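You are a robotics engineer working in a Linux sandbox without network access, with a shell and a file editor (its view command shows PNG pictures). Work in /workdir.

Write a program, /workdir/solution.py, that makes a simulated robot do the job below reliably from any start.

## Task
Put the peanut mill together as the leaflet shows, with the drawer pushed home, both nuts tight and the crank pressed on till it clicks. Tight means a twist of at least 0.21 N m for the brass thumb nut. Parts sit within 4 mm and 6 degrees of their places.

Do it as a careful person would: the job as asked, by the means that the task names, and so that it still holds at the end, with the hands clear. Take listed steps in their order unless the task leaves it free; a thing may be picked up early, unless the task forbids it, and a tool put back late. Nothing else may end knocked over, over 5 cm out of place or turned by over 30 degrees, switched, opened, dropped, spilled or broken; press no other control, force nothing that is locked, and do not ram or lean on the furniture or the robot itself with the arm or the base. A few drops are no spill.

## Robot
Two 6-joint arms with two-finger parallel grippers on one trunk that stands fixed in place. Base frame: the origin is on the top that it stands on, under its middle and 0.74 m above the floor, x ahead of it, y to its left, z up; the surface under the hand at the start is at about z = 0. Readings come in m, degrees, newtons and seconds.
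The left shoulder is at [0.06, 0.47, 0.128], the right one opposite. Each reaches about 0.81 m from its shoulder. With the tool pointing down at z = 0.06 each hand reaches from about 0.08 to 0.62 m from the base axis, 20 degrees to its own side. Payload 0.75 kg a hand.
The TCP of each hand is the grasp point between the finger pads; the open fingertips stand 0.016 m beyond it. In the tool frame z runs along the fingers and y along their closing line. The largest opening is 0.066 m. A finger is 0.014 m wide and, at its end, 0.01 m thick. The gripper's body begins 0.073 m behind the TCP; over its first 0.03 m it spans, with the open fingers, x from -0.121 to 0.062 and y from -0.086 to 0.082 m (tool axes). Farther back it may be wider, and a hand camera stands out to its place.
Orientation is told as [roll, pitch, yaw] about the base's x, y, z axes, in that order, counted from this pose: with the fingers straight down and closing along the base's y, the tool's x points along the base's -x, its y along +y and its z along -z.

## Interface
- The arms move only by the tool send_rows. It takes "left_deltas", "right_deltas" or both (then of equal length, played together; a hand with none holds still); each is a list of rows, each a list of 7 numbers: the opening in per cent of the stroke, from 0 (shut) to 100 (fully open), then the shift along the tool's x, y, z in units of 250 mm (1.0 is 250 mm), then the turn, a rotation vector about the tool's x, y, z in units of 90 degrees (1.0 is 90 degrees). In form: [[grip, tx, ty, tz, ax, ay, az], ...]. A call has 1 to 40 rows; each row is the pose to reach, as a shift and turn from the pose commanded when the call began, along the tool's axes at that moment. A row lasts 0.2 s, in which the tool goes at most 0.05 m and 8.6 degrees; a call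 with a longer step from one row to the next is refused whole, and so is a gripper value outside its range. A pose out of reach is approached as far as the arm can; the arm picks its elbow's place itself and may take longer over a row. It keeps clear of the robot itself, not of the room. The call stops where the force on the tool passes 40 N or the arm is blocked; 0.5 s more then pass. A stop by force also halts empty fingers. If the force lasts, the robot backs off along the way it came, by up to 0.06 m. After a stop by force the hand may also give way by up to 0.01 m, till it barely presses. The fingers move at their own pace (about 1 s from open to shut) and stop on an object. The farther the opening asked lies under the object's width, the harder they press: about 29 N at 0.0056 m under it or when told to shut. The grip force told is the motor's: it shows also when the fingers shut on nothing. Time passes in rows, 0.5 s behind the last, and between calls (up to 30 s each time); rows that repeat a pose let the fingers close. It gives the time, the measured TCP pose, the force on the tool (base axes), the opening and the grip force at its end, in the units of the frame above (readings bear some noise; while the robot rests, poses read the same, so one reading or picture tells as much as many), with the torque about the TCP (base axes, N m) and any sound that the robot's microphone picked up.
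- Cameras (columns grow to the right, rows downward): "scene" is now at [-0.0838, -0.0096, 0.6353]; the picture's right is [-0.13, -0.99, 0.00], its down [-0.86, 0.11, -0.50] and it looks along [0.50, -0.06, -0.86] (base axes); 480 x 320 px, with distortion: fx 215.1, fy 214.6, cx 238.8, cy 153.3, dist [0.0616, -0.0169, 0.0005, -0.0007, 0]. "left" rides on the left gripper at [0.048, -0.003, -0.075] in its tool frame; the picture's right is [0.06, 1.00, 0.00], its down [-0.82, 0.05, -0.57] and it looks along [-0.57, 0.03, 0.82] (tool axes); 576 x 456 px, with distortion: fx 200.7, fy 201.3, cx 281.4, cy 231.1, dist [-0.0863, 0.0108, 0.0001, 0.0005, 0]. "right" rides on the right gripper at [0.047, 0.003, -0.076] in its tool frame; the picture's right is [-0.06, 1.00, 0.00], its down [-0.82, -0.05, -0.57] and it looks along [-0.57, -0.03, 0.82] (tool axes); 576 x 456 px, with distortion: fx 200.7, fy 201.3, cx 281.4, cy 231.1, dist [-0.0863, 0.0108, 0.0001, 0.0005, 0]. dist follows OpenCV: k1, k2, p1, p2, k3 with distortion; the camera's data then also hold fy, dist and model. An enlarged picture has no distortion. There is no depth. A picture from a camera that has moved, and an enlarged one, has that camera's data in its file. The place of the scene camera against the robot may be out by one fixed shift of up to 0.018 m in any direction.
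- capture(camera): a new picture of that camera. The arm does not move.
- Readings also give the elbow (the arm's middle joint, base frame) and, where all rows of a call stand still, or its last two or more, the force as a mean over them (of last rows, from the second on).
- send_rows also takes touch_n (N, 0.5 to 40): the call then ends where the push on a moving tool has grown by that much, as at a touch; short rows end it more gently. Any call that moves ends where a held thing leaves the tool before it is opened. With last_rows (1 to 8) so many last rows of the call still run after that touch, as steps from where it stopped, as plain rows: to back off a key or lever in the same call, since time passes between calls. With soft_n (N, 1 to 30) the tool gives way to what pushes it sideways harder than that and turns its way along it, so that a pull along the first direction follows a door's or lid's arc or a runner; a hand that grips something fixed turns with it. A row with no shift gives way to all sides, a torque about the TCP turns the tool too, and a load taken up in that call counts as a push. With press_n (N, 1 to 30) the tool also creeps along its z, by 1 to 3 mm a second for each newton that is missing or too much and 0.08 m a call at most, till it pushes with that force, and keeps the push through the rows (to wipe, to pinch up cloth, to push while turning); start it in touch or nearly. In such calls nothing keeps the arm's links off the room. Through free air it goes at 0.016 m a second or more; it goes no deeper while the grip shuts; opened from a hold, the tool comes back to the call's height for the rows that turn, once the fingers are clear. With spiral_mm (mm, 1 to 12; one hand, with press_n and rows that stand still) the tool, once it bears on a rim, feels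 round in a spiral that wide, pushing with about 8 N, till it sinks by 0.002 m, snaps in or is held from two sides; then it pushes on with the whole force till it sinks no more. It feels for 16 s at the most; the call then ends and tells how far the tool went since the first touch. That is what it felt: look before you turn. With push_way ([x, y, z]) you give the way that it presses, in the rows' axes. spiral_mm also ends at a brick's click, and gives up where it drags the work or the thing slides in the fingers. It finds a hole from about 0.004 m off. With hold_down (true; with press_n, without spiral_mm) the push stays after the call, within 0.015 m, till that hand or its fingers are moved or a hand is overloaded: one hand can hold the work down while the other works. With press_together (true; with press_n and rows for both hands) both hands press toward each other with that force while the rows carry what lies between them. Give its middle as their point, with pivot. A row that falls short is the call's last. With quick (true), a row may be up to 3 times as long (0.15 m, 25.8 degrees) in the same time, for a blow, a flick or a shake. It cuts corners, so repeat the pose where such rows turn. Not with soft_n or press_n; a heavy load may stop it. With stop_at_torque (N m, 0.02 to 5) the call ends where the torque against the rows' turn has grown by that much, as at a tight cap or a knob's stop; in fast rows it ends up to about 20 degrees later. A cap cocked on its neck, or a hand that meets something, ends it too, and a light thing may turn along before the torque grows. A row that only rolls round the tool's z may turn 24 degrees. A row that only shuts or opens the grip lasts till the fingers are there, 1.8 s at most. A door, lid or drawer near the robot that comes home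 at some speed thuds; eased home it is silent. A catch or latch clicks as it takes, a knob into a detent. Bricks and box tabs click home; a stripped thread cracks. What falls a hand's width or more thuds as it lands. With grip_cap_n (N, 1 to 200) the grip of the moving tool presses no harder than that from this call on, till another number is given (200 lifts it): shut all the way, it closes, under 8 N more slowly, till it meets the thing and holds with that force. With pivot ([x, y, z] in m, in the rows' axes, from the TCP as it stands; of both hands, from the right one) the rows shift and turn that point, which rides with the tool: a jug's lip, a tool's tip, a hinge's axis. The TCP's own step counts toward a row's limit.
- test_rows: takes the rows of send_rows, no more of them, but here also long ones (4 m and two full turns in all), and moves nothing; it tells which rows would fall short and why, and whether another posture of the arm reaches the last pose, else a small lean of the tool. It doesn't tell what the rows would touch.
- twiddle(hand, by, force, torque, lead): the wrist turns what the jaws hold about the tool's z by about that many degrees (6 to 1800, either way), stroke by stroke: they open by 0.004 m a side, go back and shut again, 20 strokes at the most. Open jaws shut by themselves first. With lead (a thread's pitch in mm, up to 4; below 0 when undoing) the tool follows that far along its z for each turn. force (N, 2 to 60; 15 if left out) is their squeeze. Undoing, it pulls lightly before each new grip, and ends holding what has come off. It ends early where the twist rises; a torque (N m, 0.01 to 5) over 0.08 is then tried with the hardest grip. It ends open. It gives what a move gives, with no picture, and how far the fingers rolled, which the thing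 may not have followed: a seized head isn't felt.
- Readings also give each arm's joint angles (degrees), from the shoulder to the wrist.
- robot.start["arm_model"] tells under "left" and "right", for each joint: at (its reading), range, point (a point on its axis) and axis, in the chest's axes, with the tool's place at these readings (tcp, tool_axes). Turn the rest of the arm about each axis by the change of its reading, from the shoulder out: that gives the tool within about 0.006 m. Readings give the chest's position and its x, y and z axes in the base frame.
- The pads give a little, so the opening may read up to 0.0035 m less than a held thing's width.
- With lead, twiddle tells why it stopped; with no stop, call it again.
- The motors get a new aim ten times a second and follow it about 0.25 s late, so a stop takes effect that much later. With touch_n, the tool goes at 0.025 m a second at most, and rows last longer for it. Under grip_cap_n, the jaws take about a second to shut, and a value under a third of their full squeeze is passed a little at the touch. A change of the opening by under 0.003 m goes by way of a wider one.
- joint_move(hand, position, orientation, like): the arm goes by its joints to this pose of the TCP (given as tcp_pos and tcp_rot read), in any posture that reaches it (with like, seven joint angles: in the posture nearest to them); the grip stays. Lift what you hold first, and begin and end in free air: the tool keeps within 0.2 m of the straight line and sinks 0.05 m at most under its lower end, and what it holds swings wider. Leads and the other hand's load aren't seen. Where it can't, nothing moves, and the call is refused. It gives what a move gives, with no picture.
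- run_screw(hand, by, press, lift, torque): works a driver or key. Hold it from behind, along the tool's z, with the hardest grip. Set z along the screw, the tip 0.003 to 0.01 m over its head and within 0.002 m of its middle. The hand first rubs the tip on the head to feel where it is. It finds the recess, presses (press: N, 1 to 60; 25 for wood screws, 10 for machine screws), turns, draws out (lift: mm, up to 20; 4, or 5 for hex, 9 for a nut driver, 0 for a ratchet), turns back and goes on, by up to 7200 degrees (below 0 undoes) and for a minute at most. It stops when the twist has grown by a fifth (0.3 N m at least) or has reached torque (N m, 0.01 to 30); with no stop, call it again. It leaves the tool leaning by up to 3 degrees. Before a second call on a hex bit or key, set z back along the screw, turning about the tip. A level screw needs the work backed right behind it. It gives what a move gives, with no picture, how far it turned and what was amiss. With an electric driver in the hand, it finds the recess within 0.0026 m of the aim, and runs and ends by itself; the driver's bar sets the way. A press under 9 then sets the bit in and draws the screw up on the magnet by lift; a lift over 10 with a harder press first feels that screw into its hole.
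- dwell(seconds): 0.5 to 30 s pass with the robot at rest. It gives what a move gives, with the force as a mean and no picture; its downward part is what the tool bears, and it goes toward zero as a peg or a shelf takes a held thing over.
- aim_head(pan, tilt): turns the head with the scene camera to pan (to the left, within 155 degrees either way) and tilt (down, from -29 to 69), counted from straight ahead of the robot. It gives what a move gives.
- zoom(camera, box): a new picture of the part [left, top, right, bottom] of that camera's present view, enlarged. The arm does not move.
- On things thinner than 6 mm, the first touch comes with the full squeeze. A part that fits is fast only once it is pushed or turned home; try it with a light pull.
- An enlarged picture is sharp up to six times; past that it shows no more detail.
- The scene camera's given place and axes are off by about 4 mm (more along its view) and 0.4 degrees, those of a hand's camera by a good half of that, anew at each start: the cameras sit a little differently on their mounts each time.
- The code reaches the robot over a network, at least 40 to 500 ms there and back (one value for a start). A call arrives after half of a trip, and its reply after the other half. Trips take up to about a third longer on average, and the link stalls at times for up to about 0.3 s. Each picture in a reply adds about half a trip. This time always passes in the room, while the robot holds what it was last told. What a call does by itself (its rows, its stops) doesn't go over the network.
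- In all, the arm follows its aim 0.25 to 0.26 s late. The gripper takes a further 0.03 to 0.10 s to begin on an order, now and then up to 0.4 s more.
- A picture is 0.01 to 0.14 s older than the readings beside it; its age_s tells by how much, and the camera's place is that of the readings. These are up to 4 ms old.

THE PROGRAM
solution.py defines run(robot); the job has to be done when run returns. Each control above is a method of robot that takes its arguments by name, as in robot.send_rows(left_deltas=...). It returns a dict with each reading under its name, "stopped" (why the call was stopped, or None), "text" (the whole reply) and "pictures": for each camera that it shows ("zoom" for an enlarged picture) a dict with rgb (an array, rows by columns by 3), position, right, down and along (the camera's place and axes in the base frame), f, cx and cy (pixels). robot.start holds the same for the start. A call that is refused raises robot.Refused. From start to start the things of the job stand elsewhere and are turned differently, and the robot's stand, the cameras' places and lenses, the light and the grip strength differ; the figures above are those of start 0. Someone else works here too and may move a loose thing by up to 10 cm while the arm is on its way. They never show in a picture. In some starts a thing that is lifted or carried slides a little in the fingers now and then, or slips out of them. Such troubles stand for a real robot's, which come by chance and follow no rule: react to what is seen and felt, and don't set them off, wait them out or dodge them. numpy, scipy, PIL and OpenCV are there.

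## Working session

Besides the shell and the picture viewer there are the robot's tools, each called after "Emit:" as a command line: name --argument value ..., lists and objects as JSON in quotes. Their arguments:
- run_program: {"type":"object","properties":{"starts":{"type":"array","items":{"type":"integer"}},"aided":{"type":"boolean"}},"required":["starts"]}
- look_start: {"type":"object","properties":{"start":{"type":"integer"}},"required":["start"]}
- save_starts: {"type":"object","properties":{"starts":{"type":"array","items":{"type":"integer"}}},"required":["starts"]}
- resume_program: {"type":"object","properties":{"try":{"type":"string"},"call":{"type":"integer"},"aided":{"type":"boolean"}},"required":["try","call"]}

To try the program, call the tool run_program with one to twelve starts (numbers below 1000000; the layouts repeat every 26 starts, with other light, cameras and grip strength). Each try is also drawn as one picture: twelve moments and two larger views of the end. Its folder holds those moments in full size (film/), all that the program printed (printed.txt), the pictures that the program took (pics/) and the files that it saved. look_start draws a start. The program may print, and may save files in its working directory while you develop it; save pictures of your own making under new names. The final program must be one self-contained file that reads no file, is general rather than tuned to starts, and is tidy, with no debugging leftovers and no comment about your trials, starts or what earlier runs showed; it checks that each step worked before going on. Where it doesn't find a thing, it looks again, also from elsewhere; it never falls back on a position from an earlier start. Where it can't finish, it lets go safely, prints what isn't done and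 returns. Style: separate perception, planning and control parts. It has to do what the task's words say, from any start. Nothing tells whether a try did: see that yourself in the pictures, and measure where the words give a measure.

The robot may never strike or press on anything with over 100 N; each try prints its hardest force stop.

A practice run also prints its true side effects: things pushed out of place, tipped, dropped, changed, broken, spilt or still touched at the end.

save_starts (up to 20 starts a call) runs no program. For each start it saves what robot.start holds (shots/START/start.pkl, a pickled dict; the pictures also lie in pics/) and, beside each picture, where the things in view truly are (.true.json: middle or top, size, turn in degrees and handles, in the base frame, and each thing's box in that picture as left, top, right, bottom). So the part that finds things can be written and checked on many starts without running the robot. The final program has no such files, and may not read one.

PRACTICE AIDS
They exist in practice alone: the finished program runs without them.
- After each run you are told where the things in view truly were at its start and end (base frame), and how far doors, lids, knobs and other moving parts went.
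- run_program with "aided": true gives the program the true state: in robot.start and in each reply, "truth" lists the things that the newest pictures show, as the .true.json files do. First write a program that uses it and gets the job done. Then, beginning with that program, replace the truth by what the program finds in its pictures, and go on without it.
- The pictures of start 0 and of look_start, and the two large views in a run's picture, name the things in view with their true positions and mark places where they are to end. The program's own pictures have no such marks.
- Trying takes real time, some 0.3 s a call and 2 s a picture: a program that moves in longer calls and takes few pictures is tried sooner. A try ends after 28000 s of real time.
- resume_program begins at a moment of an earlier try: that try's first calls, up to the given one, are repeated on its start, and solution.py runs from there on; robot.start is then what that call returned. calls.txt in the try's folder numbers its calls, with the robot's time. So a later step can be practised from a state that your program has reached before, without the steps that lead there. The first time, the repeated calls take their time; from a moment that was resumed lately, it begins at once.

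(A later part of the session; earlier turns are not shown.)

```bash
cd /workdir/dev; cat job.py
```

```text
# ----------------------------------------------------------------------------
# The job
# ----------------------------------------------------------------------------
TRIES = 7
STROKE, FREE_STROKES, MOST_STROKES = 64.0, 34, 70
THREAD_START, DESCENT, TIGHT = 108 * MM, 1.25 * MM * STROKE / 360, 0.22
NUTS = ("near nut", "far nut")
CAN_BE_RIGHTED = ("spindle", *NUTS)
SEEN_FROM_ABOVE = ("drawer", "hopper", "cover", "crank")
REST = {"left": Pose((0.30, 0.40, 0.24), tool_axes(-15)), "right": Pose((0.30, -0.36, 0.24), tool_axes(25))}
OVERVIEW = {"left": Pose((0.20, 0.22, 0.25), tool_axes(-50)), "right": Pose((0.20, -0.22, 0.25), tool_axes(50))}


class Job:
    def __init__(self, robot):
        self.link = Link(robot)
        self.belief = self.link.belief
        self.sight = Sight(self.link)
        self.planner = Planner(self.sight)
        self.arms = {hand: Arm(self.link, hand) for hand in HANDS}
        self.grasp, self.taken_from = None, None
        self.calibrated, self.done = set(), []

    # Looking ----------------------------------------------------------------
    def survey(self, needed):
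        """Find the mill and the loose parts from above. For what is needed, look again and through the hands."""
        loose = [name for name in SEARCH_ORDER if name not in self.done and not self.is_held(name)]
        missing = self.sight.take_stock("scene", loose)
        if missing:
            for hand in HANDS:
                self.rest(hand)
            missing = self.sight.take_stock("scene", missing)
        for hand in HANDS:
            if {"body", needed} & set(missing) and self.load(hand) is None:
                self.travel(hand, OVERVIEW[hand])
                missing = self.sight.take_stock(hand, missing, [hand])
                self.rest(hand)
        if "body" in missing:
            raise Trouble("the mill is not to be seen")

    def inspect(self, name):
        """Find out from close by how a part lies that may have fallen over."""
        for half in own_half_first(name):
            for hand in HANDS:
                self.rest(hand)
            for suspects in self.sight.suspects(name, half)[:4]:
                self.use(half)
                self.travel(half, self.planner.viewpoint(half, suspects[0].middle))
                if self.sight.tell_apart(half, name, suspects):
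                    return

    def calibrate(self, hand):
        """Show the mill and the fingers to the hand's camera."""
        self.travel(hand, self.planner.viewpoint(hand, self.belief.pose("body").p))
        tips = self.belief.pose(hand)([(0, y, z) for y in (-0.045, 0.045) for z in (0, 0.02)])
        view = self.sight.picture(hand, np.r_[self.sight.thing("body").cloud(0.05), tips], 15 * MM)
        if not (self.sight.measure(view, hand) and self.sight.measure(view, "body", NUDGED)):
            raise Trouble("the mill is not where it was")

    def look_at(self, hand, name, slack=NUDGED):
        view = self.sight.picture(hand, self.sight.thing(name).cloud(0.02), 14 * MM)
        if not self.sight.measure(view, name, slack):
            raise Trouble(f"the {name} is not where it was")

    def look_at_work(self, hand, name):
        """Measure the held part against the mill, from the hand and, where it shows, from above."""
        seat, seen = SEATS[name], set()
        target = seat.place.p * vec(1, 1, 0)
        around = self.belief.pose("body")([target + vec(x, y, 73) * MM for x in (-50, 50) for y in (-50, 50)])
        points = np.r_[self.sight.thing(name).cloud(0.02), around]
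        for camera in (hand, "scene") if name in SEEN_FROM_ABOVE else (hand,):
            if camera == "scene":
                points = np.r_[points, self.sight.thing("body").cloud(0.05)]
            view = self.sight.picture(camera, points, 8 * MM)
            for part, slack in (("body", NUDGED), *((guide, ROCKED) for guide in seat.guides), (name, SLIPPED)):
                if self.sight.measure(view, part, slack):
                    seen.add(part)
        if name not in seen or len(seen) < 2:
            raise Trouble(f"the mill or the {name} is not to be seen")

    def check_seated(self, hand, name):
        """Look whether the part sits in its place; in case of doubt look from above as well."""
        seat = self.belief.pose("body") * SEATS[name].place
        self.belief.put(name, Pose(seat.p, self.belief.pose("body").R @ self.squared(name)), spread(1.2, 1.5, 2), "body")
        for camera in (hand, "scene"):
            view = self.sight.picture(camera, self.sight.thing(name).cloud(0.02), 30 * MM if camera == hand else 0.07)
            self.sight.measure(view, "body")
            if self.sight.measure(view, name, SLIPPED) and self.is_seated(name):
                return
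            self.rest(hand)
        raise Trouble(f"the {name} does not sit in its place")

    # What is known ----------------------------------------------------------
    def load(self, hand):
        return next((name for name in SEATS if self.belief.parent.get(name) == hand), None)

    def is_held(self, name):
        return self.belief.parent.get(name) in HANDS

    def holding(self, hand, name):
        """The tool's pose in the frame of the part that it holds."""
        return self.belief.pose(name).inv() * self.belief.pose(hand)

    def in_mill(self, name):
        return self.belief.pose("body").inv() * self.belief.pose(name)

    def level(self, name):
        return level_of(name, self.in_mill(name))

    def squared(self, name):
        """The nearest turn in the mill's frame at which the part fits its place."""
        yaw, period = self.in_mill(name).yaw, SHAPES[name].period
        return about(EZ, yaw - wrap(yaw, period) if period else yaw)

    def is_seated(self, name):
        miss = self.in_mill(name).minus(Pose(SEATS[name].place.p, self.squared(name)))
        return np.linalg.norm(miss[:3]) < 3.4 * MM and np.linalg.norm(miss[3:]) < np.radians(5)

    def has_entered(self, name):
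        """Whether the part has been let go somewhere along its way in."""
        return (not self.is_held(name) and off_line(name, self.in_mill(name)) < 6 * MM
                and self.level(name) < SEATS[name].entries[-1] + 1 * MM)

    # Moving -----------------------------------------------------------------
    def travel(self, hand, goal):
        arm = self.arms[hand]
        arm.follow(self.planner.route(hand, goal, max(arm.gap, arm.opening), self.load(hand)))
        arm.glide(goal, speed=0.07)

    def at_rest(self, hand):
        return np.linalg.norm(self.arms[hand].pose.p - REST[hand].p) < 0.05

    def rest(self, hand):
        if not self.at_rest(hand):
            self.travel(hand, REST[hand])

    def use(self, hand):
        """Get the other hand out of the way, and this one ready for work."""
        self.rest(HANDS[hand == "left"])
        if hand not in self.calibrated:
            self.calibrate(hand)
            self.calibrated.add(hand)

    def reach(self, hand, name, grasp):
        """Put the open fingers around a part."""
        arm = self.arms[hand]
        self.grasp, arm.opening = grasp, grasp.opening
        self.travel(hand, backed_off(self.belief.pose(name) * grasp.tool, grasp.standoff))
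        self.look_at(hand, name)
        arm.settle(backed_off(self.belief.pose(name) * grasp.tool, 0.6 * grasp.standoff), 3 * MM)
        self.look_at(hand, name)
        goal = self.belief.pose(name) * grasp.tool
        self.planner.failed_grasps.append(goal)
        arm.glide(goal, speed=0.03, touching=True)
        if (goal.p - arm.pose.p) @ goal.R[:, 2] > 5 * MM:
            raise Trouble(f"the fingers do not get down to the {name}")
        arm.settle(goal, speed=0.03)

    def is_gripping(self, hand):
        return abs(self.arms[hand].gap - self.grasp.width) < 2.6 * MM

    def lift(self, hand, name, grasp):
        arm = self.arms[hand]
        self.reach(hand, name, grasp)
        arm.set_opening(0.0)
        if not self.is_gripping(hand):
            raise Trouble(f"the {name} is not in the fingers")
        self.planner.failed_grasps.clear()
        if self.belief.parent[name] is None:
            self.taken_from = self.belief.pose(name)
        self.belief.put(name, self.belief.pose(name), spread(1.5, 2, 2), hand)
        arm.glide(arm.pose.shifted(30 * MM * EZ))

    def pick(self, hand, name, later_cost=lambda grasp: 0.0):
        """Lift a part in the least awkward way, unless the hand has it already."""
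        if self.load(hand) != name:
            self.lift(hand, name, self.planner.best_grasp(hand, name, self.belief.pose(name), later_cost)[1])

    def release(self, hand, name, onto=None):
        arm, grasp = self.arms[hand], self.grasp
        self.belief.put(name, self.belief.pose(name), spread(1.5, 1.5, 2), onto)
        arm.set_opening(min(grasp.opening, grasp.width + 16 * MM))
        arm.glide(backed_off(arm.pose, grasp.standoff), speed=0.05)

    def put_down(self, hand, name, place):
        arm = self.arms[hand]

        def tool(lift):
            return place.shifted(lift * EZ) * self.holding(hand, name)

        self.travel(hand, tool(14 * MM))
        self.look_at(hand, name, SLIPPED)
        for lift in vec(2, -2, -5, -8) * MM:
            arm.glide(tool(lift), speed=0.015, touching=True)
            if arm.pose.p[2] - tool(lift).p[2] > 1.5 * MM and lift < 0:
                break
        self.release(hand, name)

    def able_hand(self, name, liked):
        """The hand that holds the part or reaches it; the liked one if both do."""
        if self.is_held(name):
            return self.belief.parent[name]
        return min(HANDS, key=lambda hand: self.planner.best_grasp(hand, name, self.belief.pose(name))[0]
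                   - AWKWARD * (hand == liked))

    def hand_over(self, name, taker):
        """Get a nut into a hand, held from straight above. If it stands badly for that, it is moved first."""
        for _ in range(3):
            giver = self.able_hand(name, taker)
            self.use(giver)
            self.pick(giver, name, lambda grasp: regrasp_cost(grasp) * (giver == taker))
            if giver == taker and not regrasp_cost(self.grasp):
                return
            self.put_down(giver, name, self.planner.meeting_place(name, giver, self.grasp, taker))
            self.rest(giver)
        raise Trouble(f"the {taker} hand cannot take the {name}")

    def choose_nuts(self):
        """The nuts are alike: the one that the left hand takes more easily becomes the near one."""
        if all(self.belief.knows(name) and self.belief.parent[name] is None for name in NUTS):
            near, far = (self.planner.best_grasp("left", name, self.belief.pose(name), regrasp_cost)[0] for name in NUTS)
            if far < near:
                self.belief.swap(*NUTS)

    def stand_up(self, name):
        hand, grasp, place = self.planner.way_to_right(name)
        self.use(hand)
        self.lift(hand, name, grasp)
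        self.put_down(hand, name, place)
        self.rest(hand)
        self.belief.forget(name)
        self.survey(name)

    # Fitting ----------------------------------------------------------------
    def aiming(self, hand, name, azimuth):
        """A function for the tool's pose that has the held part upright over its seat, at a given level."""
        seat = SEATS[name]

        def tool(level, aside=(0, 0)):
            middle = self.in_mill("spindle")(EZ * 0.11) if "spindle" in seat.guides else seat.place.p
            place = self.belief.pose("body") * Pose(np.r_[middle[:2] + aside, level])
            return tool_for(place, self.holding(hand, name), azimuth)

        return tool

    def bring(self, hand, name, azimuth=None):
        """Take a part and hold it over its seat. Returns the function that aims it."""
        seat, mill = SEATS[name], self.belief.pose("body")
        if azimuth is None and not SHAPES[name].period:
            azimuth = bearing(self.arms[hand].chain.shoulder, mill(seat.place.p))
        self.pick(hand, name, lambda grasp: 0.0 if azimuth is not None else sum(self.planner.strain(
            hand, (mill * seat.place).shifted(EZ * lift) * grasp.tool) for lift in (0, 0.23 - seat.place.p[2])))
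        tool = self.aiming(hand, name, azimuth)
        self.travel(hand, tool(seat.hover))
        self.look_at_work(hand, name)
        return tool

    def line_up(self, hand, name, tool, entry):
        """Bring the held part to just above the level at which it has to find its way."""
        arm = self.arms[hand]
        if self.level(name) > entry + 30 * MM:
            arm.glide(tool(entry + 20 * MM), speed=0.05)
        arm.glide(tool(min(self.level(name), entry + 16 * MM)), tool(entry + 5 * MM), speed=0.03)
        self.look_at_work(hand, name)

    def feed(self, hand, name, tool, goal, enough=3.5 * MM):
        """Feed the held part in to that level. Where it catches, look again and feel around for the way."""
        arm = self.arms[hand]
        for radius in vec(0, 1.3, 2.0, 2.0, 2.8, 0) * MM:
            if radius:
                level = self.level(name) - 3 * MM
                circle = [radius * vec(np.cos(a), np.sin(a)) for a in np.linspace(0, 2 * np.pi, 9)]
                arm.glide(*[tool(level, aside) for aside in ((0, 0), *circle, (0, 0))], speed=0.01, touching=True)
            while self.level(name) > goal + enough:
                aim = max(goal, self.level(name) - 12 * MM)
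                arm.glide(tool(self.level(name) - 1 * MM), tool(aim), speed=0.02, touching=True)
                if aim == goal or self.level(name) > aim + 3.5 * MM:
                    break
            self.look_at_work(hand, name)
            if self.level(name) < goal + enough:
                return
        way_out = np.linspace(self.level(name), SEATS[name].hover, 6)
        arm.glide(*[tool(level) for level in way_out], speed=0.03, touching=True)
        raise Trouble(f"the {name} does not find its way")

    # The steps --------------------------------------------------------------
    def fit_drawer(self, name, hand="left"):
        self.use(hand)
        if not self.has_entered(name):
            self.insert_drawer(hand, name)
        self.push_drawer_home(hand, name)
        self.check_seated(hand, name)

    def insert_drawer(self, hand, name):
        arm, hover = self.arms[hand], SEATS[name].hover
        self.pick(hand, name, lambda grasp: self.planner.drawer_pitch(hand, grasp.tool)[0])
        pitch = self.planner.drawer_pitch(hand, self.holding(hand, name))[1]

        def tool(level, aside=(0, 0)):
            return self.belief.pose("body") * drawer_entry(level, pitch).shifted((0, *aside)) * self.holding(hand, name)

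        self.travel(hand, tool(hover, (0, 20 * MM)))
        self.look_at_work(hand, name)
        arm.settle(tool(hover))
        self.look_at_work(hand, name)
        arm.settle(tool(4 * MM))
        self.feed(hand, name, tool, -12 * MM)
        self.feed(hand, name, tool, -50 * MM)
        arm.glide(tool(self.level(name), (0, -3.5 * MM)), speed=0.015, touching=True)
        self.release(hand, name, "body")

    def push_drawer_home(self, hand, name):
        """Push against the drawer's front with the fingers shut."""
        arm, home = self.arms[hand], SEATS[name].place

        def short():
            return home.p[0] - self.in_mill(name).p[0]

        def tool(distance):
            return self.belief.pose("body") * drawer_push(distance, *way)

        way = self.planner.way_to_push(hand, short())
        arm.set_opening(0.0)
        self.travel(hand, tool(short() + 8 * MM).shifted(30 * MM * EZ))
        self.look_at(hand, name, SLIPPED)
        arm.settle(tool(short() + 7 * MM), 2 * MM)
        for distance in (short() / 2, 4 * MM, -12 * MM):
            arm.glide(tool(distance), speed=0.015, touching=True)
        self.belief.put(name, self.belief.pose("body") * home, SLIPPED, "body")
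        arm.glide(tool(10 * MM))
        arm.glide(tool(10 * MM).shifted(45 * MM * EZ), speed=0.08)
        arm.set_opening(FULL_GAP)

    def stack(self, name):
        """Take a part and lower it onto the mill."""
        hand = self.able_hand(name, "right")
        self.use(hand)
        seat, tool = SEATS[name], self.bring(hand, name)
        for entry in seat.entries:
            if self.level(name) > entry + 7 * MM:
                self.line_up(hand, name, tool, entry)
            if entry > seat.place.p[2] + 10 * MM:
                self.feed(hand, name, tool, entry - 6 * MM)
        self.feed(hand, name, tool, seat.place.p[2] - 1.5 * MM)
        self.release(hand, name, "body")
        self.check_seated(hand, name)

    def fit_nut(self, name):
        side = np.sign(SEATS[name].place.p[1])
        hand, inward = "left" if side > 0 else "right", self.belief.pose("body").yaw - 90 * side
        if self.has_entered(name):
            self.use(hand)
            self.reach(hand, name, nut_grasp(inward - self.belief.pose(name).yaw))
        else:
            self.choose_nuts()
            self.hand_over(name, hand)
            tool = self.bring(hand, name, inward + STROKE / 2)
            self.line_up(hand, name, tool, SEATS[name].entries[0])
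            self.feed(hand, name, tool, THREAD_START - 2.5 * MM, enough=3.6 * MM)
        self.screw(hand, name, side)
        self.release(hand, name, "body")
        self.check_seated(hand, name)

    def screw(self, hand, name, side):
        """Run the nut down in strokes that keep the fingers off the hopper, and prove that it is tight."""
        arm, seat = self.arms[hand], SEATS[name].place
        loose, light = self.grasp.width + 7 * MM, self.grasp.width - 3 * MM

        def tool(strokes):
            height = max(seat.p[2], THREAD_START - strokes * DESCENT)
            return self.belief.pose("body") * Pose(np.r_[seat.p[:2], height]) * nut_grasp(-90 * side).tool

        def back(azimuth=STROKE / 2):
            return -wrap(bearing(tool(0).R[:, 0], (0, 0)) + azimuth - bearing(arm.pose.R[:, 0], (0, 0))), loose

        made = 1 if self.load(hand) else max(1, round((THREAD_START - self.level(name)) / DESCENT))
        if self.load(hand):
            arm.roll(tool(0).shifted(-1.5 * MM * EZ), (STROKE, 0.0))
        self.belief.put(name, self.belief.pose("body") * seat.shifted(4 * MM * EZ), spread((0.5, 0.5, 4), 1, 2), "body")
        for strokes in range(min(made, FREE_STROKES - 3), FREE_STROKES, 3):
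            arm.roll(tool(strokes + 1), back(), *[(STROKE, light), (-STROKE, loose)] * 3)
        proofs = 0
        for _ in range(FREE_STROKES, MOST_STROKES):
            proofs = proofs + 1 if arm.twist_until(TIGHT, STROKE) else 0
            if not self.is_gripping(hand):
                raise Trouble(f"the {name} has left its stud")
            arm.roll(tool(FREE_STROKES), back(STROKE / 2 if proofs < 2 else 0))
            if proofs == 2:
                return
        raise Trouble(f"the {name} does not get tight")

    def fit_crank(self, name, hand="right"):
        self.use(hand)
        if not self.link.has_clicked:
            self.press_crank(hand, name)
        self.check_seated(hand, name)

    def press_crank(self, hand, name):
        arm, seat = self.arms[hand], SEATS[name]
        tool = self.bring(hand, name)
        self.line_up(hand, name, tool, seat.entries[0])
        self.feed(hand, name, tool, seat.entries[0] - 6 * MM)
        for beyond in vec(-2, 2, 5, 8, 12, 16) * MM:
            if not self.link.has_clicked:
                arm.glide(tool(seat.place.p[2] - beyond), speed=0.015, touching=True)
        arm.glide(tool(self.level(name) + 0.5 * MM), speed=0.015, touching=True)
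        if not self.link.has_clicked:
            raise Trouble("the crank does not click")
        self.release(hand, name, "body")

    # The whole job ----------------------------------------------------------
    def recover(self, name, may_have_fallen):
        """Get the empty hands clear after a step has failed, and find out where things are."""
        for hand, arm in self.arms.items():
            if self.load(hand) and not self.is_gripping(hand):
                self.belief.put(name, self.belief.pose("body") * fallen(name, self.in_mill(name)), SLIPPED, "body")
                may_have_fallen = True
            if self.load(hand):
                self.look_at(hand, name, 9 * SLIPPED)
            elif not self.at_rest(hand):
                arm.set_opening(max(arm.opening, min(arm.gap + 12 * MM, FULL_GAP)))
                if arm.pose.p[2] < 0.22:
                    arm.glide(backed_off(arm.pose, 30 * MM))
                self.rest(hand)
        if self.belief.knows(name) and not self.is_held(name) and off_line(name, self.in_mill(name)) > 12 * MM:
            self.belief.forget(name)
        self.locate(name, may_have_fallen)

    def locate(self, name, may_have_fallen=False):
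        """Find a part; if it has fallen over, stand it up again."""
        self.survey(name)
        if not self.belief.knows(name) or (may_have_fallen and self.belief.parent[name] is None):
            self.inspect(name)
            if name in CAN_BE_RIGHTED and self.belief.knows(name) and self.belief.pose(name).lean > 35:
                self.stand_up(name)
        if not self.belief.knows(name):
            raise Trouble(f"the {name} is not to be seen")

    def attempt(self, step, name):
        for attempt in range(TRIES):
            try:
                if attempt:
                    self.recover(name, may_have_fallen=attempt % 3 == 0)
                elif not self.belief.knows(name):
                    self.locate(name)
                return step(name)
            except Trouble:
                if attempt == TRIES - 1:
                    raise

    def clear_away(self):
        """Put back what a hand still holds, and get the hands clear."""
        for hand, arm in self.arms.items():
            for _ in range(2):
                with suppress(Trouble):
                    if self.load(hand) and self.is_gripping(hand):
                        self.put_down(hand, self.load(hand), self.taken_from)
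            with suppress(Trouble):
                if arm.squeeze > 3:
                    arm.set_opening(min(arm.gap + 12 * MM, FULL_GAP))
                self.rest(hand)

    def assemble(self):
        steps = {"drawer": self.fit_drawer, "ring": self.stack, "spindle": self.stack, "hopper": self.stack,
                 "near nut": self.fit_nut, "far nut": self.fit_nut, "cover": self.stack, "crank": self.fit_crank}
        try:
            for name, step in steps.items():
                self.attempt(step, name)
                self.done.append(name)
                self.link.sounds = ""
            print("The mill is put together.")
        except Trouble as trouble:
            print(f"Stopped, because {trouble}. Not fitted:", ", ".join(name for name in steps if name not in self.done))
        finally:
            self.clear_away()


def run(robot):
    Job(robot).assemble()
```

```bash
cd /workdir/dev; cat belief.py sight.py link.py arm.py kin.py
```

```text
# ----------------------------------------------------------------------------
# Perception: what is known of the parts, the cameras and the arms
# ----------------------------------------------------------------------------
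JOINT_OFFSETS = np.radians([0.7, 0.7, 0.8, 2.0, 1.5, 4.0])
JOINT_PLAY = np.radians(0.2)
MODEL_ERROR = spread(0.15, 0.12, 0.12)


class Belief:
    """A Kalman filter in which every entry has six numbers.

    Parts and cameras are nudges of a pose in their parent's frame (the base, a hand or the mill).
    Each arm has the lasting offsets of its joints, and their play, which changes as they move.
    """

    def __init__(self, chains, angles):
        self.chains, self.angles = chains, dict(angles)
        self.slots, self.nominal, self.parent = {}, {}, {}
        self.x, self.P = np.zeros(0), np.zeros((0, 0))
        for hand in HANDS:
            self._restart(hand + " offsets", np.diag(JOINT_OFFSETS ** 2))
            self._restart(hand + " play", np.eye(6) * JOINT_PLAY ** 2)

    def _restart(self, name, covariance):
        if name not in self.slots:
            self.slots[name] = slice(len(self.x), len(self.x) + 6)
            self.x, self.P = np.pad(self.x, (0, 6)), np.pad(self.P, (0, 6))
        slot = self.slots[name]
        self.x[slot] = self.P[slot, :] = self.P[:, slot] = 0
        self.P[slot, slot] = covariance

    def put(self, name, pose, covariance, parent=None):
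        """Know a thing anew; its pose and covariance are given in the base frame."""
        frame = Pose() if parent is None else self.pose(parent)
        turn = np.kron(np.eye(2), frame.R.T)
        self.nominal[name], self.parent[name] = frame.inv() * pose, parent
        self._restart(name, turn @ covariance @ turn.T)

    def loosen(self, name, covariance):
        """Allow for a thing having moved in its parent's frame."""
        parent = self.parent[name]
        turn = np.eye(6) if parent is None else np.kron(np.eye(2), self.pose(parent).R.T)
        self.P[self.slots[name], self.slots[name]] += turn @ covariance @ turn.T

    def forget(self, name):
        self.nominal.pop(name, None)
        self.parent.pop(name, None)

    def swap(self, a, b):
        for table in (self.slots, self.nominal, self.parent):
            table[a], table[b] = table[b], table[a]

    def knows(self, name):
        return name in self.nominal

    def read_joints(self, hand, angles):
        kept = np.exp(-np.abs(angles - self.angles[hand]) / 0.15)
        slot = self.slots[hand + " play"]
        self.x[slot] *= kept
        self.P[slot, :] *= kept[:, None]
        self.P[:, slot] *= kept
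        self.P[slot, slot] += np.diag(1 - kept ** 2) * JOINT_PLAY ** 2
        self.angles[hand] = angles

    def joint_error(self, hand, x=None):
        x = self.x if x is None else x
        return x[self.slots[hand + " offsets"]] + x[self.slots[hand + " play"]]

    def pose(self, name, x=None):
        x = self.x if x is None else x
        if name in HANDS:
            return self.chains[name].forward(self.angles[name] + self.joint_error(name, x))
        local = self.nominal[name].nudged(x[self.slots[name]])
        return local if self.parent[name] is None else self.pose(self.parent[name], x) * local

    def _entries(self, name):
        if name in HANDS:
            return {name + " offsets", name + " play"}
        return set() if name is None else {name} | self._entries(self.parent[name])

    def sensitivity(self, name, observer):
        """How the thing seems to be nudged, seen from the observer, for a change of each number."""
        pose, place = self.pose(name), self.pose(observer)
        H = np.zeros((6, len(self.x)))
        for entry in self._entries(name) ^ self._entries(observer):
            for k in range(self.slots[entry].start, self.slots[entry].stop):
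                x = self.x.copy()
                x[k] += 1e-5
                H[:, k] = (place * self.pose(observer, x).inv() * self.pose(name, x)).minus(pose) / 1e-5
        return H

    def doubt(self, name, observer):
        """The covariance of the thing's pose as seen from the observer."""
        H = self.sensitivity(name, observer)
        return H @ self.P @ H.T + MODEL_ERROR

    def absorb(self, name, observer, fit):
        """Take in a fit that was made with doubt(name, observer) as its prior."""
        H = self.sensitivity(name, observer)
        prior = H @ self.P @ H.T + MODEL_ERROR
        gain = self.P @ H.T @ np.linalg.inv(prior)
        self.x = self.x + gain @ fit.pose.minus(self.pose(name))
        self.P = self.P - gain @ (prior - fit.covariance) @ gain.T
        self.P = (self.P + self.P.T) / 2
# ----------------------------------------------------------------------------
# Perception: taking pictures and measuring the parts in them
# ----------------------------------------------------------------------------
SURE, LIKELY, POSSIBLE = 0.68, 0.5, 0.42
NUDGED, SLIPPED, ROCKED = spread((8, 8, 1), 1.0, 8), spread(4, 5, 5), spread(0.7, 1, 1)
FINEST_PIXEL = 0.3 * MM
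SEARCH_ORDER = {"body": "left", "cover": "right", "ring": "right", "crank": "right", "hopper": "right",
                "drawer": "left", "near nut": "left", "far nut": "left", "spindle": "right"}
TABLE_HALVES = {"left": (vec(-0.04, -0.06), vec(0.35, 0.42)), "right": (vec(-0.04, -0.42), vec(0.35, 0.06))}


def own_half_first(name):
    return sorted(HANDS, key=lambda half: half != SEARCH_ORDER[name])


class Sight:
    def __init__(self, link):
        self.link, self.belief = link, link.belief
        self.lenses = {camera: View(picture) for camera, picture in link.robot.start["pictures"].items()}
        self.belief.put("scene camera", self.lenses["scene"].pose, spread(9, 0.45, 0.45))
        for hand in HANDS:
            self.belief.put(hand + " camera", self.lenses[hand].pose, spread(2.3, 0.25, 0.25), hand)

    def thing(self, name):
        solids = gripper(self.link.gap(name)) if name in HANDS else SHAPES[name].solids
        return Thing(solids, self.belief.pose(name))

    def things(self, *without):
        names = [name for name in SHAPES if self.belief.knows(name)] + list(HANDS)
        return [self.thing(name) for name in names if name not in without]

    def picture(self, camera, points, margin=0.0):
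        """An enlarged picture that shows the points, with that margin (m) around them."""
        lens = self.lenses[camera]
        lens.pose = self.belief.pose(camera + " camera")
        around = np.concatenate([points + margin * way for way in (*np.eye(3), *-np.eye(3))])
        uv = np.clip(lens.project(around), 0, lens.size)
        low, high = uv.min(0), uv.max(0)
        finest = lens.f[0] * FINEST_PIXEL / np.linalg.norm(points.mean(0) - lens.pose.p)
        half = lens.size / 2 * np.clip(max(*(high - low) / lens.size, finest), 1 / 6, 0.95)
        middle = np.clip((low + high) / 2, half, lens.size - half)
        reply = self.link.call("zoom", camera=camera, box=[float(v) for v in (*(middle - half), *(middle + half))])
        view = View(reply["pictures"]["zoom"], camera + " camera")
        if camera in HANDS:
            tool = view.pose * self.belief.nominal[view.camera].inv()
            angles = self.link.chains[camera].inverse(tool, self.belief.angles[camera])
            if angles is not None:
                self.belief.read_joints(camera, angles)
        view.pose = self.belief.pose(view.camera)
        return view

    def measure(self, view, name, slack=None, least=POSSIBLE):
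        """Fit a thing in the view and take that in. If it is not where it should be, allow it `slack`.

        A hand stands for its own fingers. Returns whether the thing was seen.
        """
        view.pose = self.belief.pose(view.camera)
        thing = Thing(fingertips(self.link.gap(name)), self.belief.pose(name)) if name in HANDS else self.thing(name)
        others, prior = self.things(name), self.belief.doubt(name, view.camera)
        fit, moved = hunt_pose(view, thing, prior, others), False
        if fit.support < SURE and slack is not None:
            wide = hunt_pose(view, thing, prior + slack, others)
            if wide.support > fit.support + 0.08:
                fit, moved = wide, True
        if fit.support < least or fit.count < 20:
            return False
        if moved:
            self.belief.loosen(name, slack)
        self.belief.absorb(name, view.camera, fit)
        return True

    def survey(self, camera, area):
        low, high = area
        corners = [(x, y, z) for x in (low[0], high[0]) for y in (low[1], high[1]) for z in (0, 0.06)]
        return self.picture(camera, np.array(corners))

    def take_stock(self, camera, names, halves=HANDS):
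        """Confirm the things at their places or search those halves of the table. Returns the ones not found."""
        views = {half: self.survey(camera, TABLE_HALVES[half]) for half in halves}
        missing = [name for name in names if not (self.belief.knows(name) and any(
            self.measure(view, name, least=SURE - 0.1) for view in views.values()))]
        for name in missing:
            if name != "body":
                self.belief.forget(name)
        return [name for name in missing if not any(
            self.find(views[half], name, TABLE_HALVES[half])
            for half in own_half_first(name) if half in halves)]

    def find(self, view, name, area):
        """Search the area of the table for a part and take in where it stands. Returns whether it was found."""
        view.pose = self.belief.pose(view.camera)
        shape, standing_around = SHAPES[name], self.things(name, *HANDS) + [Thing(POLE, Pose())]
        for merit, thing in search_standing(view, shape, area, self.things(name)):
            if merit > LIKELY and not is_covered(thing, standing_around):
                standing = upright(np.r_[thing.pose.p[:2], shape.stands_at], thing.pose.yaw)
                self.belief.put(name, standing, spread((15, 15, 0.5 if name == "body" else 2), 0.15, 5))
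                self.measure(view, name)
                return True
        return False

    def suspects(self, name, half):
        """The ways in which a fallen part may lie on that half of the table, grouped by spot, the best first."""
        area, standing_around = TABLE_HALVES[half], self.things(name, *HANDS) + [Thing(POLE, Pose())]
        candidates = fallen_candidates(self.survey("scene", area), SHAPES[name], area, self.things(name))
        groups = []
        for _, thing in best_first(candidates):
            near = [group for group in groups if np.linalg.norm((group[0].middle - thing.middle)[:2]) < 30 * MM]
            if near:
                near[0].append(thing)
            else:
                groups.append([thing])
        return [group[:16] for group in groups if not is_covered(group[0], standing_around)]

    def tell_apart(self, hand, name, suspects):
        """Look closely and take in the best of the suspects, if it is the part. Upright ones are preferred."""
        view = self.picture(hand, np.concatenate([thing.cloud(0.02) for thing in suspects]), 15 * MM)
        fits = [hunt_pose(view, thing, ASKEW, self.things(name)) for thing in suspects]
        best = max(fits, key=lambda fit: fit.support * (fit.count >= 40) + 0.04 * (fit.pose.lean < 10))
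        if best.support > (SURE + 0.07 if name == "spindle" else LIKELY + 0.05):
            self.belief.put(name, best.pose, spread(5, 4, 4))
            return self.measure(view, name)
        return False
# ----------------------------------------------------------------------------
# Control: the link to the robot
# ----------------------------------------------------------------------------
class Link:
    """Makes the robot's calls and passes the newest joint readings on to the belief."""

    def __init__(self, robot):
        self.robot, self.readings, self.sounds = robot, robot.start, ""
        self.chains = {hand: Chain(robot.start, hand) for hand in HANDS}
        self.belief = Belief(self.chains, {hand: self._angles(hand) for hand in HANDS})

    def _angles(self, hand):
        """The joint readings, refined by the finer reading of the tool's pose."""
        rough = np.radians(self.readings[hand + "_joint angles"])[Chain.MOVING]
        fine = self.chains[hand].inverse(read_pose(self.readings, hand), rough)
        return rough if fine is None or np.abs(fine - rough).max() > 0.05 else fine

    def call(self, name, **arguments):
        try:
            reply = getattr(self.robot, name)(**arguments)
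        except self.robot.Refused as refusal:
            raise Trouble(f"the robot refused a call: {refusal}") from refusal
        if "clock" in reply:
            self.readings = reply
            self.sounds += "".join(line for line in reply["text"].splitlines() if line.startswith("heard"))
            for hand in HANDS:
                self.belief.read_joints(hand, self._angles(hand))
        return reply

    @property
    def has_clicked(self):
        return "snap" in self.sounds or "click" in self.sounds

    def gap(self, hand):
        return self.readings[hand + "_finger_gap"]
# ----------------------------------------------------------------------------
# Control: moving an arm
# ----------------------------------------------------------------------------
FULL_GAP = 66 * MM
TREMOR = np.radians(0.16)
ROLL_STEP = 23.0


def dead_band(chain, q):
    """How far a command has to lead each joint before it moves; the shoulder's grows with the load on it."""
    points = chain.links(q)[1]
    return np.radians([0.31, 0.05 + 1.5 * np.linalg.norm((points[4] - points[1])[:2]), 0.45, 0.18, 0.18, 0.23])


class Friction:
    """Learns each soft joint's sag and the size of its dead band from moves in free air (a Kalman filter)."""

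    def __init__(self):
        self.sag, self.scale = np.zeros(6), np.ones(6)
        self.P = np.array([np.diag([np.radians(0.4), 0.2]) ** 2] * 6)

    def loosen(self, sag, scale=0.0):
        self.P[:, 0, 0] += np.radians(sag) ** 2
        self.P[:, 1, 1] += scale ** 2

    def learn(self, lead, sense, band):
        """Take in by how much the command leads the joints at the end of a move."""
        surprise = lead - self.sag - sense * band * self.scale
        H, noise = np.c_[np.ones(6), sense * band], (TREMOR + band * (1 - np.abs(sense))) ** 2
        if np.any(surprise ** 2 > 16 * (np.einsum("ja,jab,jb->j", H, self.P, H) + noise)):
            self.loosen(np.degrees(surprise))
        PH = np.einsum("jab,jb->ja", self.P, H)
        gain = PH / (np.sum(H * PH, 1) + noise)[:, None]
        self.scale = np.clip(self.scale + gain[:, 1] * surprise, 0.5, 1.8)
        self.sag = self.sag + gain[:, 0] * surprise
        self.P -= gain[:, :, None] * PH[:, None, :]


class Arm:
    """One arm. Poses given to it are true ones: it allows for the joints' offsets and for their friction."""

    def __init__(self, link, hand):
        self.link, self.hand = link, hand
        self.belief, self.chain = link.belief, link.chains[hand]
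        self.friction, self.sense = Friction(), np.zeros(6)
        self.aim = self.angles.copy()
        self.opening = FULL_GAP

    @property
    def angles(self):
        return self.belief.angles[self.hand]

    @property
    def true_angles(self):
        return self.angles + self.belief.joint_error(self.hand)

    @property
    def pose(self):
        return self.belief.pose(self.hand)

    @property
    def gap(self):
        return self.link.gap(self.hand)

    @property
    def squeeze(self):
        return self.link.readings[self.hand + "_grip_force"]

    def send(self, poses, openings=None, **options):
        """Send rows, given as poses relative to the commanded pose."""
        grips = np.clip(100 * np.array(openings or [self.opening] * len(poses)) / FULL_GAP, 0, 100)
        rows = [np.r_[grip, pose.p / 0.25, rotvec_of(pose.R) / (np.pi / 2)].tolist() for grip, pose in zip(grips, poses)]
        return self.link.call("send_rows", **{self.hand + "_deltas": rows}, **options)

    def set_opening(self, opening):
        self.opening = opening
        self.friction.loosen(0.15)
        return self.send([Pose()] * 2)

    def lead(self, q):
        return self.friction.sag + self.sense * self.friction.scale * dead_band(self.chain, q)

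    def forget_aim(self):
        """A stop sets the command to the measured pose."""
        self.friction.loosen(0.3)
        self.aim = self.angles.copy()

    def check(self, reply):
        if reply["stopped"]:
            self.forget_aim()
            raise Trouble(f"the {self.hand} arm was stopped: {reply['stopped']}")
        if "out of reach" in reply["text"]:
            self.forget_aim()
            raise Trouble(f"the {self.hand} arm fell short")

    def follow(self, path, touching=False, **options):
        """Go through the true joint angles of the path."""
        targets = np.array(path) - self.belief.joint_error(self.hand)
        before, commands = self.angles.copy(), []
        for previous, target in zip([before, *targets], targets):
            self.sense = np.clip(self.sense + (target - previous) / (0.4 * TREMOR), -1, 1)
            commands.append(target + self.lead(target))
        commands = self._subdivided(commands) + commands[-1:]
        for first in range(0, len(commands), 40):
            part, origin = commands[first:first + 40], self.chain.forward(self.aim).inv()
            reply = self.send([origin * self.chain.forward(q) for q in part], **options)
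            self.aim = part[-1]
            self.check(reply)
        moved = np.linalg.norm(self.angles - before)
        self.friction.loosen(0.9 * moved, 0.06 * moved)
        if not touching:
            self.friction.learn(self.aim - self.angles, self.sense, dead_band(self.chain, self.angles))
        return reply

    def _subdivided(self, commands):
        """The commands with more put between them where a step would be too long for one row."""
        result = []
        for a, b in zip([self.aim, *commands], commands):
            step = self.chain.forward(b).minus(self.chain.forward(a))
            pieces = int(max(np.linalg.norm(step[:3]) / 0.042, np.linalg.norm(step[3:]) / 0.13)) + 1
            result += list(np.linspace(a, b, pieces + 1)[1:])
        return result

    def glide(self, *goals, speed=0.04, touching=False):
        """Move the tool in straight lines through the goals, at about that many metres a second."""
        path = [self.true_angles]
        for goal in goals:
            path += straight_path(self.chain, path[-1], goal, speed)
        return self.follow(path[1:], touching)

    def settle(self, goal, tolerance=1.6 * MM, speed=0.04):
        """Move to a pose in free air and correct it a few times."""
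        for _ in range(3):
            if apart(self.pose, goal) > tolerance:
                self.glide(goal, speed=speed)

    def roll(self, pose, *steps):
        """Aim at the pose and roll the wrist by each (degrees, opening) of the steps, the fingers moving first.

        Rolling shakes the other joints' friction loose, so their commands get no lead.
        """
        q = self.chain.inverse(pose, self.true_angles)
        if q is None:
            raise Trouble("a pose is out of reach")
        self.sense, free = np.zeros(6), steps[-1][1] > self.gap or len(steps) > 1
        start = np.r_[(q - self.belief.joint_error(self.hand) + self.lead(q))[:5], self.aim[5]]
        shift = self.chain.forward(self.aim).inv() * self.chain.forward(start)
        rows, openings, turned = [Pose()], [steps[0][1]], 0.0
        for degrees, self.opening in steps:
            angles = np.linspace(turned, turned + degrees, int(np.ceil(abs(degrees) / ROLL_STEP)) + 1)
            rows += [shift * Pose(R=about(EZ, angle)) for angle in (*angles, angles[-1])]
            openings += [self.opening] * (len(angles) + 1)
            turned = angles[-1]
        reply = self.send(rows, openings)
        way = np.sign(self.chain.links(start)[2][5] @ self.chain.forward(start).R[:, 2])
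        self.aim = start + np.eye(6)[5] * way * np.radians(turned)
        self.check(reply)
        if free:
            lead = np.r_[(self.aim - self.angles)[:5], self.friction.sag[5]]
            self.friction.loosen(0.1)
            self.friction.learn(lead, self.sense, dead_band(self.chain, q))

    def twist_until(self, torque, degrees):
        """Shut the fingers and roll the wrist, by so many degrees at most. Returns whether it met that torque."""
        angles, self.opening = np.linspace(0, degrees, int(degrees / 7) + 2), 0.0
        reply = self.send([Pose(R=about(EZ, angle)) for angle in (0, *angles)], stop_at_torque=torque)
        if reply["stopped"]:
            self.forget_aim()
        else:
            self.aim = self.chain.inverse(self.chain.forward(self.aim) * Pose(R=about(EZ, degrees)), self.angles)
        return "torque" in (reply["stopped"] or "")
# ----------------------------------------------------------------------------
# Planning: arm kinematics
# ----------------------------------------------------------------------------
class Chain:
    """Forward and inverse kinematics of one arm, in the base frame, with six joint angles in radians."""

    MOVING = [0, 1, 3, 4, 5, 6]

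    def __init__(self, start, hand):
        model = start["arm_model"][hand]
        chest = Pose(start["chest position"], Rotation.from_matrix(np.array(start["chest axes"]).T).as_matrix())
        self.rest = np.radians(model["at"])[self.MOVING]
        self.limits = np.radians(model["range"])[self.MOVING]
        self.points = chest(np.array(model["point"])[self.MOVING])
        self.axes = unit(np.array(model["axis"])[self.MOVING] @ chest.R.T)
        self.tool = chest * Pose(model["tcp"], Rotation.from_matrix(np.array(model["tool_axes"]).T).as_matrix())
        self.shoulder = self.points[1]

    def links(self, q):
        """The tool's pose and each joint's point and axis."""
        R, p = np.eye(3), np.zeros(3)
        points, axes = np.zeros((6, 3)), np.zeros((6, 3))
        for j, angle in enumerate(q - self.rest):
            points[j], axes[j] = R @ self.points[j] + p, R @ self.axes[j]
            R = R @ rot(angle * self.axes[j])
            p = points[j] - R @ self.points[j]
        return Pose(p, R) * self.tool, points, axes

    def forward(self, q):
        return self.links(q)[0]

    def natural(self, pose):
        """The joint angles that give the pose with the elbow up and the forearm not rolled over, or None."""
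        wrist = pose.p - 0.2 * pose.R[:, 2] - self.shoulder
        q = np.radians([0, 0, 90, 0, 70, 0])
        q[0] = np.arctan2(wrist[1], wrist[0]) * np.sign(self.axes[0, 2])
        tool, _, axes = self.links(q)
        q[5] = rotvec_of(rot_between(pose.R[:, 2], tool.R[:, 2]) @ pose.R @ tool.R.T) @ axes[5]
        return self.inverse(pose, q)

    def inverse(self, pose, q):
        """The joint angles nearest to q that give the pose, or None."""
        scale = vec(1, 1, 1, 0.2, 0.2, 0.2)
        low, high = np.minimum(self.limits[:, 0] + 0.02, q - 0.005), np.maximum(self.limits[:, 1] - 0.02, q + 0.005)
        for _ in range(40):
            tool, points, axes = self.links(q)
            error = pose.minus(tool) * scale
            if np.linalg.norm(error) < 1e-6:
                return q if np.all((q > low) & (q < high)) else None
            J = (np.hstack([np.cross(axes, tool.p - points), axes]) * scale).T
            step = np.linalg.solve(J.T @ J + 1e-6 * np.eye(6), J.T @ error)
            q = q + step * min(1.0, 0.4 / np.abs(step).max())
        return None


def read_pose(readings, hand):
    turn = Rotation.from_euler("xyz", readings[hand + "_tcp_rot"], degrees=True).as_matrix()
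    return Pose(readings[hand + "_tcp_pos"], turn @ TOOL_DOWN)
```

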